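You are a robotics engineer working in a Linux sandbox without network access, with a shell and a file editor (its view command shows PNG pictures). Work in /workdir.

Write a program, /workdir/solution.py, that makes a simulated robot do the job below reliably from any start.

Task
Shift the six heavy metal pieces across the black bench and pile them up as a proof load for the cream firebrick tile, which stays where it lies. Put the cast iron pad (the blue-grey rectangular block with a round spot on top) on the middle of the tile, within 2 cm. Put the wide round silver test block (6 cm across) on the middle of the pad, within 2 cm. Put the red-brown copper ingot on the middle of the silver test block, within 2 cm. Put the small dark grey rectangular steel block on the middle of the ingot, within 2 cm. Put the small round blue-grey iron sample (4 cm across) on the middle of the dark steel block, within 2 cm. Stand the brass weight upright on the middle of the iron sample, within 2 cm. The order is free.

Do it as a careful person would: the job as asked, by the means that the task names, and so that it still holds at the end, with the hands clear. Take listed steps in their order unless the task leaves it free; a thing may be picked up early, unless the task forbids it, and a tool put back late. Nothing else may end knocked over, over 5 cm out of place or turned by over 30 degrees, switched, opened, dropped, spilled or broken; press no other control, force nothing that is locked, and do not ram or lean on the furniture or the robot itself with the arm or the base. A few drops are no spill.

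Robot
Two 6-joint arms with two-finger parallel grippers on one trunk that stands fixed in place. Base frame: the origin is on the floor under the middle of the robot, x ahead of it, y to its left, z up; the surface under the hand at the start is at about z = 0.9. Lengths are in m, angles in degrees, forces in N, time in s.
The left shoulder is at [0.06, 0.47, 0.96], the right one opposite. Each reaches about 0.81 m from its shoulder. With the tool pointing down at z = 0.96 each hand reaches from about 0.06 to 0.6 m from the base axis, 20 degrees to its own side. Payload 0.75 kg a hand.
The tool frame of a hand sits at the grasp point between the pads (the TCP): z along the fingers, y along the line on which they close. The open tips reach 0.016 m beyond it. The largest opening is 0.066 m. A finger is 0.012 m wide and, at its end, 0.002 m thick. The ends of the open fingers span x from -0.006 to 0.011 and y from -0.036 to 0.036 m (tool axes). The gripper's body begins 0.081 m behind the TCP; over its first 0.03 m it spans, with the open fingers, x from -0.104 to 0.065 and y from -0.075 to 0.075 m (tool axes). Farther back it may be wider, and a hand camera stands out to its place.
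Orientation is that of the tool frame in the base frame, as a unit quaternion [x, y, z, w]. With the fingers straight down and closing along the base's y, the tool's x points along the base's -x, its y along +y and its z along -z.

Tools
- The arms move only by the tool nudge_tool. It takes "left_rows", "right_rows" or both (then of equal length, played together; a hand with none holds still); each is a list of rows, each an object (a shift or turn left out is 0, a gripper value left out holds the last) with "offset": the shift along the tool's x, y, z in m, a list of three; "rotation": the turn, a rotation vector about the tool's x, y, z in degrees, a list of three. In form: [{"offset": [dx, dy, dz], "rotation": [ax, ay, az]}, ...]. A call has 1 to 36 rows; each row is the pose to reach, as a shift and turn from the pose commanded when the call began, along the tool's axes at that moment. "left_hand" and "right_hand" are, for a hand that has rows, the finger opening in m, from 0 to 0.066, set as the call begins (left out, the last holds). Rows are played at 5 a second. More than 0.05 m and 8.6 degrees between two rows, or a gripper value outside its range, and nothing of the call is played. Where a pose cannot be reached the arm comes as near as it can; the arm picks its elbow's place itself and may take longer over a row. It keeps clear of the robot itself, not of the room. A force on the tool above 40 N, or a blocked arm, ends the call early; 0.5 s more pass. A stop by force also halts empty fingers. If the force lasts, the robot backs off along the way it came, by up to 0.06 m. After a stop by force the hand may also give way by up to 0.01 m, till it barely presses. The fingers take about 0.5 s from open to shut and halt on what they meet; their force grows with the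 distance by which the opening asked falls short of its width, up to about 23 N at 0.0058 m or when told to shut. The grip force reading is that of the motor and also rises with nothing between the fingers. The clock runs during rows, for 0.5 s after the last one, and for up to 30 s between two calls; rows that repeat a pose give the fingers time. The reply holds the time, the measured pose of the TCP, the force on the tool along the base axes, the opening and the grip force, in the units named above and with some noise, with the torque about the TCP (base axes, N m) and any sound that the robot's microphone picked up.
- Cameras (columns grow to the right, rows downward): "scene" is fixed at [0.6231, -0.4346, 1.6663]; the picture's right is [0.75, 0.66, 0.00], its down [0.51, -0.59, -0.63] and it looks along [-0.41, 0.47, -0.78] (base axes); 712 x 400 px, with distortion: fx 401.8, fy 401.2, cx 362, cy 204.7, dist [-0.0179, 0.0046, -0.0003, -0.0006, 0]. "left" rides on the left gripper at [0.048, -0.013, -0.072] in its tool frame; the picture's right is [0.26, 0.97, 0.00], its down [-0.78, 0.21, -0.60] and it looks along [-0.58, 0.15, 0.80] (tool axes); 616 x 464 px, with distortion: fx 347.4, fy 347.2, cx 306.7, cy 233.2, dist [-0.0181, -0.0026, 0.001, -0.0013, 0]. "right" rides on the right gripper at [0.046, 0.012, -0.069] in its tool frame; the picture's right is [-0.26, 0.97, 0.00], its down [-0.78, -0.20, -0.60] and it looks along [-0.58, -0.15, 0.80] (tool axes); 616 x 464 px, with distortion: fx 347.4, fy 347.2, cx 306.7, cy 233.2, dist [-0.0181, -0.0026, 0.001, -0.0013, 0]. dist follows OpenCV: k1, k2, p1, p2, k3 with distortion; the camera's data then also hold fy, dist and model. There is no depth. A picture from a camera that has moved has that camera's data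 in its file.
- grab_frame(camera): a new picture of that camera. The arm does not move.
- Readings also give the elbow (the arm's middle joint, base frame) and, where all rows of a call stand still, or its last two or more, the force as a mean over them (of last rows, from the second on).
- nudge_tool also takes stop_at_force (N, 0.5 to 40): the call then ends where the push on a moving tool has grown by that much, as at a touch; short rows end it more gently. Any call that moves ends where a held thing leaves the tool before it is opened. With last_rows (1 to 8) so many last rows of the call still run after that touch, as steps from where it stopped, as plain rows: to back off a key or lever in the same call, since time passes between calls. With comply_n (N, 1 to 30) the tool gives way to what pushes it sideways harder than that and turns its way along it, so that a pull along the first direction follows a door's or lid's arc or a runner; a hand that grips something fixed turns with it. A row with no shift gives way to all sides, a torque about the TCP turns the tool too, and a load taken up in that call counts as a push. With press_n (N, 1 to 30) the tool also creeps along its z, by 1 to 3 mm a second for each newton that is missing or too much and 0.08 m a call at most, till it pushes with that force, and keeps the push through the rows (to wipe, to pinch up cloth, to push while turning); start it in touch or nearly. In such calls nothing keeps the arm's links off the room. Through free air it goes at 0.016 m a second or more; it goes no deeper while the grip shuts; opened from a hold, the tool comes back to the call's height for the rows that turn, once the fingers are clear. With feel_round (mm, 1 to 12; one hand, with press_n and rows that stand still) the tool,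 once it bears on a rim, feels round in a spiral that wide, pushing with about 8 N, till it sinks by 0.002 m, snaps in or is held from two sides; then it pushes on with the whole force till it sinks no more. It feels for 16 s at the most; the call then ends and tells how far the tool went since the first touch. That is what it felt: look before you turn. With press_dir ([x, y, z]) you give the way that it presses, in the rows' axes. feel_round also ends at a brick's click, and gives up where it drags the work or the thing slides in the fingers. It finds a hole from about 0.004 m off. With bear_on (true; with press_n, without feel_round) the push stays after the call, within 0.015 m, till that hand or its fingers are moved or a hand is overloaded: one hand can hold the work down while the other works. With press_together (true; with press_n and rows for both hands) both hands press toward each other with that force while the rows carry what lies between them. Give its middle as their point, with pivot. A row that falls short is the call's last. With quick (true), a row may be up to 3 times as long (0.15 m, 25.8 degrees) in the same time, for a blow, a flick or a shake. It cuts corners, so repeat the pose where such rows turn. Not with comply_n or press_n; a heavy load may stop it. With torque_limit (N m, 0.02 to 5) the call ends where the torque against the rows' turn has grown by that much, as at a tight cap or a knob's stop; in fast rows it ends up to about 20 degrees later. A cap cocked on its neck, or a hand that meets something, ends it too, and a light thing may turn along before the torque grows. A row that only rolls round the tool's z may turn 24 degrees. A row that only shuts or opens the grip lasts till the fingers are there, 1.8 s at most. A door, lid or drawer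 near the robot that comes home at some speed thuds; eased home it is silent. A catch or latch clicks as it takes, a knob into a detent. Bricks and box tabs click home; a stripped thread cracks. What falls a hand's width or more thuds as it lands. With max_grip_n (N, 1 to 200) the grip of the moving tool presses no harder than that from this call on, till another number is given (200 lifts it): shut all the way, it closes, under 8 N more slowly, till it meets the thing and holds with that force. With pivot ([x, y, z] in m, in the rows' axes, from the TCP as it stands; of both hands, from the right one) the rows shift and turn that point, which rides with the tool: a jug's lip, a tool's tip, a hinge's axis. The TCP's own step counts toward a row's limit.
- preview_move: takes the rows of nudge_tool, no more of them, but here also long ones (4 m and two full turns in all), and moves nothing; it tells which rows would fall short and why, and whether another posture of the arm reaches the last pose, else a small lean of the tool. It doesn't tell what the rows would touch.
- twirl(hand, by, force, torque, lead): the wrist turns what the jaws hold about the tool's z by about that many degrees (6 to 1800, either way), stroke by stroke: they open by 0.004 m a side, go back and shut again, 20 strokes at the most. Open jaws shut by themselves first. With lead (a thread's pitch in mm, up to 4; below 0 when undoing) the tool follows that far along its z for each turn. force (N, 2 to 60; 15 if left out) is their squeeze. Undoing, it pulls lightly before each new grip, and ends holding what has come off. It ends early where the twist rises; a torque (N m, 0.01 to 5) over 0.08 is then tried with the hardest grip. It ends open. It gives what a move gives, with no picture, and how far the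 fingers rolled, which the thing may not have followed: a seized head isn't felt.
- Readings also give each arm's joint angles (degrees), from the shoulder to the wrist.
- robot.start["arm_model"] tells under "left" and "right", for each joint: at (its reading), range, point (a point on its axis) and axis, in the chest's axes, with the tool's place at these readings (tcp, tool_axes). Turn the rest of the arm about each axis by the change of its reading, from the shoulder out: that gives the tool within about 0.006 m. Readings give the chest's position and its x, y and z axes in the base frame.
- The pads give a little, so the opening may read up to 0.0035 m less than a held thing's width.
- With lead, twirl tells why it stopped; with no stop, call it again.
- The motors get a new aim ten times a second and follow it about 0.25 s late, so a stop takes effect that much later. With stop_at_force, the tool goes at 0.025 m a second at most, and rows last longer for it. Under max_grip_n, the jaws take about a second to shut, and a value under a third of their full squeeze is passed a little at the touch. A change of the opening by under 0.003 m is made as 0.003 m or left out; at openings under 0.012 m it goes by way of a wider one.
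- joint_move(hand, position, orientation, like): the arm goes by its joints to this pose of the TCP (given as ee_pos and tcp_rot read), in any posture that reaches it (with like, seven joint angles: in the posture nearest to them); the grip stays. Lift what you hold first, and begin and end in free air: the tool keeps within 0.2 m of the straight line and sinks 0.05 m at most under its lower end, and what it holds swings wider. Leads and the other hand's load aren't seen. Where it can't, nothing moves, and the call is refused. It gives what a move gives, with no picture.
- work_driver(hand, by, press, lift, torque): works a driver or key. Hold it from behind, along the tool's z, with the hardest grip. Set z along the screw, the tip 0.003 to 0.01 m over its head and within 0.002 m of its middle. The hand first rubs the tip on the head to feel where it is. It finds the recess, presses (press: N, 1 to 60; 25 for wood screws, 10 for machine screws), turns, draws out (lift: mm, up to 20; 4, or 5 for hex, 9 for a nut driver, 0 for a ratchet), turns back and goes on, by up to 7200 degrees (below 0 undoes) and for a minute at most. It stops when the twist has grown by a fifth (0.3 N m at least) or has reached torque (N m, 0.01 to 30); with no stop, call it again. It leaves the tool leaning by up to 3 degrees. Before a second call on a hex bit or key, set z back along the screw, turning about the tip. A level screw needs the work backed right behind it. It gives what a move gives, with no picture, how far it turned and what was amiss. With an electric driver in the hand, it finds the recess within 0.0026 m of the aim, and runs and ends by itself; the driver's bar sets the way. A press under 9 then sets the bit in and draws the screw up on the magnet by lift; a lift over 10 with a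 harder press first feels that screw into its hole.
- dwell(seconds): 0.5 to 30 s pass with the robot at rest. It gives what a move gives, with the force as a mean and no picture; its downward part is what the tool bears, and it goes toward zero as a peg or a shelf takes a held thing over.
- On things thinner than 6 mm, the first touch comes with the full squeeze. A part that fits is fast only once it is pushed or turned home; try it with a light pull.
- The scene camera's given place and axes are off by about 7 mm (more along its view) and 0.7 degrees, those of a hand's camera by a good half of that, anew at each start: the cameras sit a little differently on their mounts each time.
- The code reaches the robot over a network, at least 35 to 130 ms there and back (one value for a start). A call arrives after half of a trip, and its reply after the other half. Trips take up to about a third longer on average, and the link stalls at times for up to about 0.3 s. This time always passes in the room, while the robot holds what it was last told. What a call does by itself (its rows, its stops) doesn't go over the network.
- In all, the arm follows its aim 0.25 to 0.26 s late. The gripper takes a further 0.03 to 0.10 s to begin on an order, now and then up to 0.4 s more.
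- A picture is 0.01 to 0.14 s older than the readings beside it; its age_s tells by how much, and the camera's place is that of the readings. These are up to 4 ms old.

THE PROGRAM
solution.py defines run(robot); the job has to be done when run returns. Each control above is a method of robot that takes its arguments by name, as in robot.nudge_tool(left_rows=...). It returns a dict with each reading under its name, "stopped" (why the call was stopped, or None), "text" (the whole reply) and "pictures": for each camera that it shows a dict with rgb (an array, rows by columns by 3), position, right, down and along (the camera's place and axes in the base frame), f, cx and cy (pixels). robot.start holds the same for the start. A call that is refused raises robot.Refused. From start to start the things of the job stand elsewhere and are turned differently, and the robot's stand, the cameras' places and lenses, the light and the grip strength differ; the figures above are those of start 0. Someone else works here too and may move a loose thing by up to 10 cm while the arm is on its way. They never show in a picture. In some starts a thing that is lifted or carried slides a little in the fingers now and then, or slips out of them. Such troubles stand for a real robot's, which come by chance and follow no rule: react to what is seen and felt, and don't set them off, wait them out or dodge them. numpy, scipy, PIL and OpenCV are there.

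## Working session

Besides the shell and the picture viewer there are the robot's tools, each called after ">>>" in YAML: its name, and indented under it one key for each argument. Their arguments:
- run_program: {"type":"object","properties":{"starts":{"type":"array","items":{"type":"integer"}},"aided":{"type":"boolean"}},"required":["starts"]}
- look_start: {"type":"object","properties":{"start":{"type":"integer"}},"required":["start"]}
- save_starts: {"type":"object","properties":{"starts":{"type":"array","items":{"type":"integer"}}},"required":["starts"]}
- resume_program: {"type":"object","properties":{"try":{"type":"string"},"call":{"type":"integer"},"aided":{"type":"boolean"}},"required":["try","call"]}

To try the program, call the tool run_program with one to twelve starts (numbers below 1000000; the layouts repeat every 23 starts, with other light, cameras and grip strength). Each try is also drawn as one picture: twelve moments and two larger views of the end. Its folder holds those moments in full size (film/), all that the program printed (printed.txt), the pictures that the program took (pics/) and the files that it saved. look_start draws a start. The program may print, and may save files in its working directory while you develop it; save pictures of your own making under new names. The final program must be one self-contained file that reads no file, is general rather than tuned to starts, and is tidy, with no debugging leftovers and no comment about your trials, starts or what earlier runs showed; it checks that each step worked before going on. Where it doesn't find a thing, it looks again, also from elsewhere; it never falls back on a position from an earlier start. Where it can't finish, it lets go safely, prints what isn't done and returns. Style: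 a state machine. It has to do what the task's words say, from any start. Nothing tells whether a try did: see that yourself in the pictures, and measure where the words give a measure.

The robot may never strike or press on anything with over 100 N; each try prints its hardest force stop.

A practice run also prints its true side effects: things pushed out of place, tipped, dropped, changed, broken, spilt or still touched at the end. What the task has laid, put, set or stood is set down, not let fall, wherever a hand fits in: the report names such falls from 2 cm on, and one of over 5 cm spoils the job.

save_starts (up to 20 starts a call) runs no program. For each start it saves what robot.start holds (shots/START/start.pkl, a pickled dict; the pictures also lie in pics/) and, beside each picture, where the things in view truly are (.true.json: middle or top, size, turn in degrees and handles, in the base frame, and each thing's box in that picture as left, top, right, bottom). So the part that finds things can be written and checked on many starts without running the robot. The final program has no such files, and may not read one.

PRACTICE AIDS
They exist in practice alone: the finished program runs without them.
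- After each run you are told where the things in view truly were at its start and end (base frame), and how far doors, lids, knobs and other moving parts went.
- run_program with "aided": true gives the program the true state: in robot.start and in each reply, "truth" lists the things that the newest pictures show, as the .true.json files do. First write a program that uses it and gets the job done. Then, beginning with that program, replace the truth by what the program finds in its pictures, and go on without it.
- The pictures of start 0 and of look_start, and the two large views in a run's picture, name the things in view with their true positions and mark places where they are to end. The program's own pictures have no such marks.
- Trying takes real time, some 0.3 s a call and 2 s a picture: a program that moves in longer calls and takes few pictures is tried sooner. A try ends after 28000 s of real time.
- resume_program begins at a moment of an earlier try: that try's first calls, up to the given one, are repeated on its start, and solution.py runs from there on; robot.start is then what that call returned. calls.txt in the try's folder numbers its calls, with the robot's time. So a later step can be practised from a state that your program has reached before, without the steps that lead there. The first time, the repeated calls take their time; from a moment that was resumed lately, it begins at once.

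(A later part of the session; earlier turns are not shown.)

View /workdir/dev/m1.png

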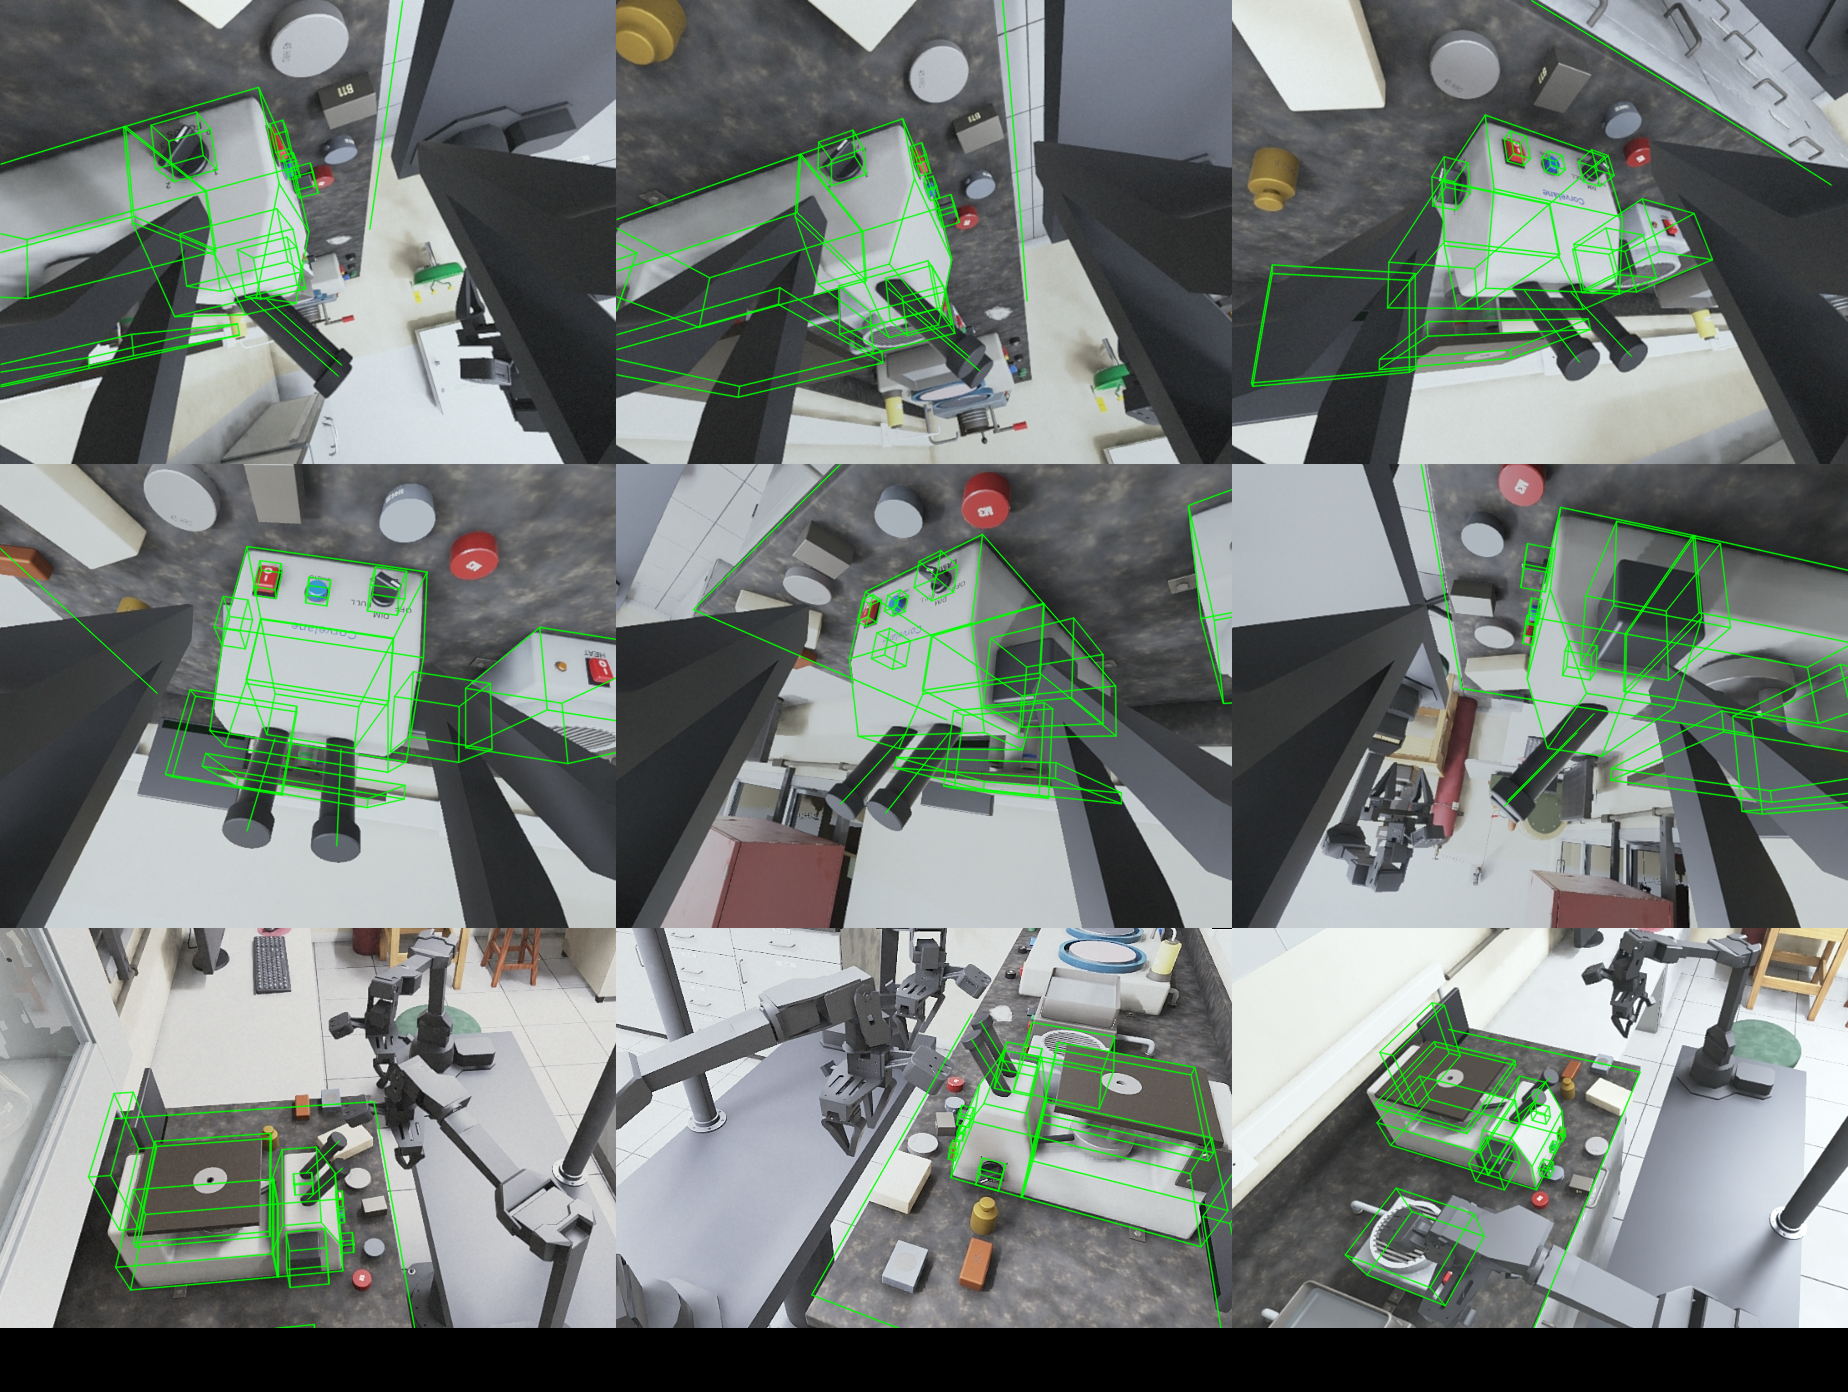

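```bash
cd /workdir; ls; ls dev; cat dev/base.py; cat dev/vis0.py
```

```text
dev
pics
runs
shots
solution.py
start0
base.py
c5.pkl
c6.pkl
c_004_start0.png
c_004_start4.png
c_004_start6.png
cal1.pkl
cal1.py
cal2.py
crops.py
ex1.py
ex2.py
ex3.py
f0.pkl
fing.py
fing2.py
geo.py
l5.py
l6.py
lag.py
m1.png
m2.png
mont.py
tab.py
tab.txt
tri.py
tri2.py
vis0.py
import numpy as np, pickle, time, os, sys, cv2
from scipy.spatial.transform import Rotation as Rot
def pose(p,R):
    T=np.eye(4);T[:3,:3]=R;T[:3,3]=p;return T
def down(yaw,tilt=0,roll=0):
    return Rot.from_euler('z',yaw,degrees=True).as_matrix()@np.diag([-1.,1,-1])@Rot.from_euler('YX',[tilt,roll],degrees=True).as_matrix()
def read(r,h): return pose(r[h+'_ee_pos'],Rot.from_quat(r[h+'_tcp_rot']).as_matrix())
class Kin:
    def __init__(s,start,h):
        m=start['arm_model'][h]; k=[0,1,3,4,5,6]; c=np.array(start['chest position'])
        s.at=np.radians(np.array(m['at'])[k]); s.ax=np.array(m['axis'])[k]; s.ax/=np.linalg.norm(s.ax,axis=1)[:,None]
        s.pt=np.array(m['point'])[k]+c; s.rng=np.radians(np.array(m['range'])[k])
        s.T0=pose(np.array(m['tcp'])+c,Rot.from_matrix(np.array(m['tool_axes']).T).as_matrix())
    def fk(s,q,full=False):
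        T=np.eye(4);A=[];P=[];Ts=[]
        for a,p,d in zip(s.ax,s.pt,q-s.at):
            A.append(T[:3,:3]@a);P.append(T[:3,:3]@p+T[:3,3])
            R=cv2.Rodrigues(a*d)[0];T=T@pose(p-R@p,R);Ts.append(T)
        T=T@s.T0
        if not full: return T
        A=np.array(A);P=np.array(P)
        return T,np.vstack([np.cross(A,T[:3,3]-P).T,A.T]),A,P
    def ik(s,T,q0):
        q=q0.copy()
        for i in range(60):
            F,J,_,_=s.fk(q,True)
            e=np.r_[T[:3,3]-F[:3,3],cv2.Rodrigues(T[:3,:3]@F[:3,:3].T)[0].ravel()]
            if np.abs(e).max()<2e-4: return q
            d=np.linalg.solve(J.T@J+1e-5*np.eye(6),J.T@e); q=np.clip(q+d*min(1,0.4/np.abs(d).max()),s.rng[:,0],s.rng[:,1])
        return None
def joints(r,h): return np.radians(np.array(r[h+'_joint angles'])[[0,1,3,4,5,6]])
class Bot:
    def __init__(s,robot):
        s.r=robot; s.last=robot.start; s.log=[('start',robot.start)]
        s.cmd={h:read(robot.start,h) for h in('left','right')}
        s.kin={h:Kin(robot.start,h) for h in s.cmd}
    def go(s,h,T,grip=None,step=0.03,hold=0,**k):
        A=s.cmd[h]; D=np.linalg.inv(A)@T; rv=Rot.from_matrix(D[:3,:3]).as_rotvec(degrees=True)
        n=int(max(1,np.ceil(np.linalg.norm(D[:3,3])/step),np.ceil(np.linalg.norm(rv)/8)))
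        n=min(n,36-hold)
        rows=[{'offset':list(map(float,D[:3,3]*min(i,n)/n)),'rotation':list(map(float,rv*min(i,n)/n))} for i in range(1,n+1+hold)]
        k[h+'_rows']=rows
        if grip is not None:k[h+'_hand']=grip
        r=s.r.nudge_tool(**k); s.cmd[h]=T; s.last=r; s.log.append(('move',h,T,r))
        if r['stopped'] or any('short' in x for x in r): print('STOP',r['stopped'],[l for l in r['text'].split('\n') if 'short' in l])
        return r
    def shot(s,c):
        r=s.r.grab_frame(camera=c); s.log.append(('pic',c,r,s.last,dict(s.cmd))); return r
    def save(s): pickle.dump(s.log,open('log.pkl','wb'))
import numpy as np, cv2, pickle
from scipy.spatial.transform import Rotation as Rot
from scipy.optimize import least_squares
from base import *
# parts: ('box',L,W,z0,z1,r) / ('cyl',D,D,z0,z1,r) from the foot
SH={'cast iron pad':[('box',.07,.05,0,.02,.001)],'firebrick tile':[('box',.114,.076,0,.032,.002)],'hardness test block':[('cyl',.06,.06,0,.015,.001)],
'copper ingot sample':[('box',.08,.036,0,.022,.003)],'steel block':[('box',.05,.036,0,.025,.001)],'spark sample':[('cyl',.042,.042,0,.018,.0005)],
'brass weight':[('cyl',.041,.041,0,.041,.001),('cyl',.024,.024,.05,.059,.001)],'specimen mount':[('cyl',.038,.038,0,.02,.001)]}
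class Cam:
    def __init__(s,p):
        R=np.array([p['right'],p['down'],p['along']]).T; s.T=pose(p['position'],Rot.from_matrix(R).as_matrix())
        s.f=np.array([p['f'],p['fy']]); s.c=np.array([p['cx'],p['cy']]); s.d=np.array(p['dist']); s.rgb=p['rgb']
        s.img=cv2.GaussianBlur(p['rgb'].astype(np.float32),(0,0),0.7); s.T0=s.T.copy()
    def proj(s,P,T=None):
        T=s.T if T is None else T
        X=(P-T[:3,3])@T[:3,:3]; z=np.maximum(X[...,2],1e-3); x=X[...,0]/z;y=X[...,1]/z; r2=np.minimum(x*x+y*y,3)
        k1,k2,p1,p2,k3=s.d; g=1+r2*(k1+r2*(k2+r2*k3))
        return np.stack([x*g+2*p1*x*y+p2*(r2+2*x*x),y*g+p1*(r2+2*y*y)+2*p2*x*y],-1)*s.f+s.c
    def ray(s,uv):
        K=np.array([[s.f[0],0,s.c[0]],[0,s.f[1],s.c[1]],[0,0,1]])
        n=cv2.undistortPoints(np.array(uv,float).reshape(-1,1,2),K,s.d).reshape(-1,2)
        return np.c_[n,np.ones(len(n))]@s.T[:3,:3].T
def unit(v): return v/np.maximum(np.linalg.norm(v,axis=-1,keepdims=True),1e-12)
def edges(part,eye,ds=0.003):
    k,L,W,z0,z1,r=part; P=[];Tn=[];A=[];B=[]
    if k=='box':
        h=np.array([L/2,W/2,(z1-z0)/2])-r; c=np.array([0,0,(z0+z1)/2]); E=np.eye(3)
        for i in range(3):
            j,l=(i+1)%3,(i+2)%3; n=max(2,int(2*h[i]/ds)); u=(np.arange(n)+1)/(n+1)*2-1
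            for a in(-1,1):
                for b in(-1,1):
                    P.append(c+np.outer(u*h[i],E[i])+a*h[j]*E[j]+b*h[l]*E[l]);Tn.append(np.tile(E[i],(n,1)));A.append(np.tile(a*E[j],(n,1)));B.append(np.tile(b*E[l],(n,1)))
    else:
        n=int(np.pi*L/ds);a=np.arange(n)*2*np.pi/n;rad=np.c_[np.cos(a),np.sin(a),0*a]
        for z,sg in((z1-r,1),(z0+r,-1)):
            P.append(rad*(L/2-r)+[0,0,z]);Tn.append(np.c_[-np.sin(a),np.cos(a),0*a]);A.append(rad);B.append(np.tile([0,0,sg],(n,1)))
        d=np.hypot(*eye[:2])
        if d>L/2*1.3:
            n=max(2,int((z1-z0)/ds));zz=z0+(z1-z0)*(np.arange(n)+1)/(n+1)
            for sg in(-1,1):
                t=np.arctan2(eye[1],eye[0])+sg*np.arccos(L/2/d);e=np.array([np.cos(t),np.sin(t),0]);w=np.array([-e[1],e[0],0])
                P.append(e*(L/2-r)+np.outer(zz,[0,0,1]));Tn.append(np.tile([0,0,1.],(n,1)));A.append(np.tile(unit(e+w),(n,1)));B.append(np.tile(unit(e-w),(n,1)))
    P,Tn,A,B=map(np.vstack,(P,Tn,A,B)); v=unit(eye-P)
    fa=(A*v).sum(1);fb=(B*v).sum(1); vis=(fa>0)|(fb>0); sil=(fa>0)!=(fb>0)
    m=unit(np.cross(Tn,v));m*=np.sign((m*(A+B)).sum(1))[:,None]
    X=P+r*np.where(sil[:,None],m,unit(A+B))
    return X[vis],Tn[vis],m[vis],sil[vis],(P[:,2]>z1-r-1e-6)[vis]
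def objT(t): return pose([t['centre'][0],t['centre'][1],t['foot_top_z'][0]],Rot.from_euler('z',t['yaw'],degrees=True).as_matrix())
def samples(cam,things,SH=SH):
    out=[]
    for t in things:
        if t['name'] not in SH: continue
        T=objT(t);eye=(cam.T[:3,3]-T[:3,3])@T[:3,:3]
        for part in SH[t['name']]:
            X,Tn,m,sil,top=edges(part,eye)
            out.append((X@T[:3,:3].T+T[:3,3],Tn@T[:3,:3].T,m@T[:3,:3].T,sil,top,np.array([t['name']]*len(X))))
    return [np.concatenate(a) for a in zip(*out)]
def search(cam,X,Tn,m,R):
    uv=cam.proj(X);t=unit(cam.proj(X+1e-3*Tn)-uv);n=np.c_[-t[:,1],t[:,0]];n*=np.sign((n*(cam.proj(X+1e-3*m)-uv)).sum(1))[:,None]
    s=np.arange(-R-1,R+1.01,0.5);pr=0
    for o in(-1.5,0,1.5):
        G=(uv[:,None]+s[None,:,None]*n[:,None]+o*t[:,None]).astype(np.float32)
        pr=pr+cv2.remap(cam.img,G[...,0],G[...,1],cv2.INTER_LINEAR,borderMode=cv2.BORDER_REPLICATE)/3
    g=np.linalg.norm(pr[:,2:]-pr[:,:-2],axis=2)/np.sqrt(3);s=s[1:-1]
    pk=(g[:,1:-1]>=g[:,2:])&(g[:,1:-1]>g[:,:-2]);sc=np.sqrt(g[:,1:-1])*pk*np.exp(-0.5*(s[1:-1]/R*1.3)**2);i=sc.argmax(1)+1;k=np.arange(len(i))
    a,b,c=g[k,i-1],g[k,i],g[k,i+1];off=s[i]+0.25*(a-c)/np.minimum(a-2*b+c,-1e-6)
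    H,W=cam.img.shape[:2];ok=(uv[:,0]>3)&(uv[:,0]<W-4)&(uv[:,1]>3)&(uv[:,1]<H-4)&(sc.max(1)>0)
    return uv,n,np.where(ok,off,0),np.clip((b-2)/6,0,1)*ok
def draw(cam,X,out=None,col=(0,255,0),im=None):
    im=cv2.resize(cam.rgb[...,::-1],None,fx=2,fy=2) if im is None else im
    for p in cam.proj(X): 
        if abs(p).max()<3000: cv2.circle(im,tuple(int(round(v)) for v in (p*2+0.5)),1,col,-1)
    if out: cv2.imwrite(out,im)
    return im
def bump(T,x): return pose(T[:3,3]+x[:3],cv2.Rodrigues(np.array(x[3:6],float))[0]@T[:3,:3])
def fitcam(cam,things,mask=None,span=7,x0=None):
    th=[t for t in things if t['name'] in SH]
    bx=th;H,W=cam.img.shape[:2]
    if not bx: return None
    if x0 is not None: cam.T=bump(cam.T0,x0)
    X,Tn,m,sil,top,nm=samples(cam,bx);k=top|sil;X=X[k][::2];Tn=Tn[k][::2]
    uv=cam.proj(X);t=unit(cam.proj(X+1e-3*Tn)-uv);ob=np.round(np.arctan2(t[:,0],-t[:,1])/np.pi*8).astype(int)%8
    gx=cv2.Sobel(cam.img,-1,1,0)/8;gy=cv2.Sobel(cam.img,-1,0,1)/8;M=[]
    for a in np.arange(8)*np.pi/8:
        g=np.linalg.norm(gx*np.cos(a)+gy*np.sin(a),axis=2);o=np.linalg.norm(-gx*np.sin(a)+gy*np.cos(a),axis=2)
        v=np.clip((g-1.5*o-3)/6,0,1).astype(np.float32);M.append(np.pad(cv2.GaussianBlur(cv2.dilate(v,np.ones((5,5))),(0,0),2),1))
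    M=np.array(M);g=np.radians(np.arange(-span,span+.1,1.0));G=np.stack(np.meshgrid(g,g,g),-1).reshape(-1,3);Rs=Rot.from_rotvec(G).as_matrix();best=(-1,None)
    for Rm in Rs:
        T=cam.T.copy();T[:3,:3]=Rm@T[:3,:3];u=np.round(cam.proj(X,T)).astype(int)+1
        sc=M[ob,np.clip(u[:,1],0,H+1),np.clip(u[:,0],0,W+1)].sum()
        if sc>best[0]:best=(sc,T)
    T=best[1];x=np.r_[T[:3,3]-cam.T0[:3,3],Rot.from_matrix(T[:3,:3]@cam.T0[:3,:3].T).as_rotvec()]
    for R in(10,8,6,4,3,2,2):
        cam.T=bump(cam.T0,x);X,Tn,m,sil,top,nm=samples(cam,bx);uv,n,off,w=search(cam,X,Tn,m,R)
        if mask is not None: w=w*(mask[np.clip(uv[:,1].astype(int),0,H-1),np.clip(uv[:,0].astype(int),0,W-1)]==0)
        J=np.stack([((cam.proj(X,bump(cam.T0,x+1e-5*e))-uv)*n).sum(1)/1e-5 for e in np.eye(6)],1);d=np.zeros(6);P=np.diag(1/np.array([.02]*3+[.1]*3)**2)
        for it in range(6):
            ww=w/(1+((off-J@d)/(0.3*R))**2)**2;Hs=J.T@(J*ww[:,None])/4+P;d=np.linalg.solve(Hs,J.T@(ww*off)/4-P@x)
        x=x+d
    cam.T=bump(cam.T0,x);e=off-J@d;good=(np.abs(e)<1)&(w>0.3)
    return dict(x=x,H=Hs,n=good.sum(),frac=good.sum()/max(1,(w>0.3).sum()),objs=[k for k in set(nm) if (good&(nm==k)).sum()>15],X=X,e=e,w=w,nm=nm,sil=sil,top=top)
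```

```bash
cd /workdir; cat dev/fing2.py; cat dev/geo.py; cat dev/cal2.py
```

```text
import sys; sys.path.insert(0,'dev')
from vis0 import *
np.set_printoptions(suppress=True,linewidth=200,precision=4)
# finger outline for the +y finger, y from the middle at full opening
def lines(p):
    near=p[0:3];far=p[3:6];up=np.r_[p[6:8],-0.03];o0=np.r_[p[8:10],0.014];o1=np.r_[p[10:12],-0.012]
    X=[];T=[]
    for a,b,n,lo in((near,far,8,.15),(far,up,24,.04),(o0,o1,20,.05)):
        for sg in(1,-1):
            u=np.linspace(lo,1-lo,n)[:,None];X.append((a+(b-a)*u)*[1,sg,1]);T.append(np.tile(unit(b-a)*[1,sg,1],(n,1)))
    return np.vstack(X),np.vstack(T)
p0=np.array([.0108,.0333,.016,.0008,.0331,.0158,-.0148,.0376,.0105,.0352,.0157,.046])
def omap(img):
    gx=cv2.Sobel(img,-1,1,0)/8;gy=cv2.Sobel(img,-1,0,1)/8;M=[]
    for a in np.arange(8)*np.pi/8:
        g=np.linalg.norm(gx*np.cos(a)+gy*np.sin(a),axis=2);o=np.linalg.norm(-gx*np.sin(a)+gy*np.cos(a),axis=2)
        v=np.clip((g-1.5*o-2)/8,0,1).astype(np.float32);M.append(np.pad(cv2.GaussianBlur(v,(0,0),2),1))
    return np.array(M)
V=[]
for s in range(40):
    d=pickle.load(open(f'shots/{s}/start.pkl','rb'))
    for h in('right','left'):
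        c=Cam(d['pictures'][h]);c.T0=np.linalg.inv(read(d,h))@c.T;c.T=c.T0;c.h=h;c.s=s;c.w=d[h+'_grip_width'];V.append(c)
X,Tn=lines(p0);g=np.arange(-.009,.0091,.00075);G=np.stack(np.meshgrid(g,g,np.arange(-.024,.0241,.0015)),-1).reshape(-1,3)
for c in V:
    M=omap(c.img);uv=c.proj(X);t=unit(c.proj(X+1e-3*Tn)-uv);ob=np.round(np.arctan2(t[:,0],-t[:,1])/np.pi*8).astype(int)%8
    u=np.round(c.proj(X[None]-(G@c.T0[:3,:3].T)[:,None])).astype(int)+1
    sc=M[ob,np.clip(u[...,1],0,465),np.clip(u[...,0],0,617)].mean(1);c.x=np.r_[G[sc.argmax()],0,0,0];c.sc=sc.max()
p=p0.copy();S=np.array([.003,.003,.008,.007,.007,.007])
for R in(8,5,3,2,2):
    X,Tn=lines(p);A=np.diag(1/np.array([1e-5]*3+[.003]*9)**2);b=A@(p0-p);keep=[]
    for c in V:
        c.T=c.T0@bump(np.eye(4),c.x);uv,n,off,w=search(c,X,Tn,np.cross(Tn,X-c.T[:3,3]),R)
        Jx=np.stack([((c.proj(X,c.T0@bump(np.eye(4),c.x+1e-5*e))-uv)*n).sum(1)/1e-5 for e in np.eye(6)],1)
        Jp=np.stack([((c.proj(lines(p+1e-5*e)[0])-uv)*n).sum(1)/1e-5 for e in np.eye(12)],1);d=np.zeros(6)
        for it in range(5):
            ww=w/(1+((off-Jx@d)/(0.35*R))**2)**2;H=Jx.T@(Jx*ww[:,None])+np.diag(S**-2.);gq=Jx.T@(ww*off)-c.x/S**2;d=np.linalg.solve(H,gq)
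        B=Jp.T@(Jx*ww[:,None]);A+=Jp.T@(Jp*ww[:,None])-B@np.linalg.solve(H,B.T);b+=Jp.T@(ww*off)-B@d;keep.append((H,gq,B));c.in_=(abs(off-Jx@d)<0.7)[w>.5].mean();c.n=(w>.5).sum()
    dp=np.linalg.solve(A,b);p+=dp
    for c,(H,gq,B) in zip(V,keep):c.x=c.x+np.linalg.solve(H,gq-B.T@dp)
print(p,np.sqrt(np.diag(np.linalg.inv(A))))
for h in('right','left'):
    x=np.array([c.x for c in V if c.h==h]);print(h,x.mean(0),x.std(0),np.abs(x).max(0))
print([(c.s,c.h[0],(c.x[:3]*1e3).round(1)) for c in V if c.s in(0,4,6)])
print(np.sort([round(c.in_,2) for c in V])[:12],np.sort([c.n for c in V])[:12],np.sort([round(float(c.sc),2) for c in V])[:12],set(c.w for c in V))
import sys; sys.path.insert(0,'dev')
from tri2 import *
O=np.array([0.39,0.16,0.9])
def box(lo,hi):
    c=np.array([[x,y,z] for x in(lo[0],hi[0]) for y in(lo[1],hi[1]) for z in(lo[2],hi[2])]);return [(c[a],c[b]) for a in range(8) for b in range(a) if bin(a^b).count('1')==1]
prof=[(0,0),(0,.095),(.036,.182),(.104,.182),(.132,.095),(.132,0)]
L=[((a[0],y,a[1]),(b[0],y,b[1])) for y in(-.09,.09) for a,b in zip(prof,prof[1:]+prof[:1])]+[((a[0],-.09,a[1]),(a[0],.09,a[1])) for a in prof]
L+=box((.13,-.09,0),(.42,.09,.09))+box((.125,-.115,.19),(.35,.115,.205))+box((.03,.09,.095),(.10,.165,.16))
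L+=box((-.025,.036,.025),(0,.064,.055))+box((-.012,-.022,.036),(0,-.002,.056))+box((-.013,-.07,.026),(0,-.05,.056))+box((.05,-.118,.028),(.09,-.09,.068))
L+=[((.058,y,.175),(-.0075,y,.259)) for y in(-.0325,.0325)]
L+=[((-.125,-.40,0),(-.125,.6,0)),((-.125,-.40,0),(.55,-.40,0))]
L+=box((.06,.24,0),(.25,.40,.10))+box((.42,-.27,0.02),(.46,-.04,.2))
def ov(c,L,O=O):
    im=cv2.resize((255*(c.rgb[...,::-1]/255.)**0.7).astype(np.uint8),None,fx=1,fy=1)
    for a,b in L:
        X=np.linspace(a,b,40)+O;Z=(X-c.T[:3,3])@c.T[:3,:3];ok=(Z[:,2]>0.03)&(np.hypot(Z[:,0],Z[:,1])<1.3*Z[:,2])
        if ok.sum()>1: cv2.polylines(im,[(c.proj(X[ok])*16).astype(np.int32)],False,(0,255,0),1,cv2.LINE_AA,4)
    return im
if __name__=='__main__':
    import json
    ims=[ov(C[i],L) for i in(19,22,23,25,26,27)]
    for s in(4,19,8):
        d=pickle.load(open(f'shots/{s}/start.pkl','rb'));c=Cam(d['pictures']['scene']);th=json.load(open(f'shots/{s}/pics/000_scene.true.json'))['things'];fitcam(c,th,span=2)
        k=[t for t in th if 'lamp knob' in t['name']][0]['centre'];ims.append(np.pad(ov(c,L,np.array(k)+[.011,-.05,-.04])[:,{4:0,19:96,8:0}[s]:][:,:616],((0,64),(0,0),(0,0))))
    cv2.imwrite('dev/m1.png',np.vstack([np.hstack(ims[i:i+3]) for i in(0,3,6)]))
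import sys; sys.path.insert(0,'dev')
from vis0 import *
np.set_printoptions(suppress=True,linewidth=200)
D=pickle.load(open('dev/cal1.pkl','rb'))
def torque(k,q,load=0):
    T,J,A,P=k.fk(q,True)
    pts=[(0.80,P[1]*0.33+P[2]*0.67,1),(0.32,P[2]*.5+P[3]*.5,2),(0.41,P[3]*.5+P[4]*.5,3),(0.115,P[4]*.6+P[5]*.4,4),(0.6,(T@[-0.025,0,-0.095,1])[:3],5),(load,T[:3,3],5)]
    tau=np.zeros(6)
    for m,p,j in pts: tau[:j+1]+=(np.cross(p-P[:j+1],[0,0,-9.81*m])*A[:j+1]).sum(1)
    return tau
def pred(k,r,p,mode):
    tau=r.setdefault('tau',torque(k,r['q']))
    dq=p[:6].copy()
    if 'c' in mode: dq+=p[12:18]*tau
    if 'b' in mode: dq+=p[18:24]*np.tanh(tau/0.02)
    if 'g' in mode: dq+=p[24:30]*(r['q']-k.at)
    if 'd' in mode: dq+=p[30:36]*np.sign(k.ik(r['cmd'],r['q'])-r['q']) if 'sg' not in r else p[30:36]*r['sg']
    return k.fk(r['q']+dq)@np.linalg.inv(k.fk(r['q']))@r['T0']@bump(np.eye(4),p[6:12])
def err(A,B): return np.r_[A[:3,3]-B[:3,3],cv2.Rodrigues(A[:3,:3]@B[:3,:3].T)[0].ravel()]
SIG=np.array([.05]*6+[.004]*3+[.007]*3+[.02]*6+[.02]*6+[.03]*6+[.02]*6)
def fit(k,rs,mode):
    for r in rs:
        r['W']=np.linalg.cholesky(np.linalg.inv(np.linalg.inv(r['f']['H'])+np.diag([.001]*3+[.003]*3)**2)).T
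    f=lambda p:np.r_[np.concatenate([r['W']@err(pred(k,r,p,mode),r['T']) for r in rs]),p/SIG]
    s=least_squares(f,np.zeros(len(SIG)),loss='soft_l1',x_scale=SIG,max_nfev=15)
    E=np.array([err(pred(k,r,s.x,mode),r['T']) for r in rs]);return s.x,E,s.cost
if __name__=='__main__':
  for run,(st,res) in D.items():
    for h in('right','left'):
        k=Kin(st,h);rs=[r for r in res if r['h']==h]
        for r in rs:
            qc=k.ik(r['cmd'],r['q']);r['sg']=np.sign(qc-r['q']);r['lag']=qc-r['q']
        g=[r for r in rs if r['f']['frac']>0.75 and r['f']['n']>150]
        p,E,c=fit(k,g,'c')
        for r in rs:
            cam=Cam(r['pic']);r['f']=fitcam(cam,r['truth'],span=1,x0=err(pred(k,r,p,'c'),r['T0']));r['T']=cam.T
        g=[r for r in rs if r['f']['frac']>0.7 and r['f']['n']>150 and len(r['f']['objs'])>=3]
        print(run,h,len(g))
        for mode in['','c','b','cb','cbg','cbd']:
            p,E,c=fit(k,g,mode)
            print('  %-4s cost %5.0f'%(mode,c),'med mm',(np.median(abs(E[:,:3]),0)*1e3).round(1),'deg',np.degrees(np.median(abs(E[:,3:]),0)).round(2),end=' ')
            if mode in('c','cb'): print('off',np.degrees(p[:6]).round(1),'mnt',(p[6:9]*1e3).round(1),np.degrees(p[9:12]).round(1),'c',np.degrees(p[13:18]).round(2),'b',np.degrees(p[19:24]).round(2),end='')
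            print()
  pickle.dump(D,open('dev/cal1.pkl','wb'))
```

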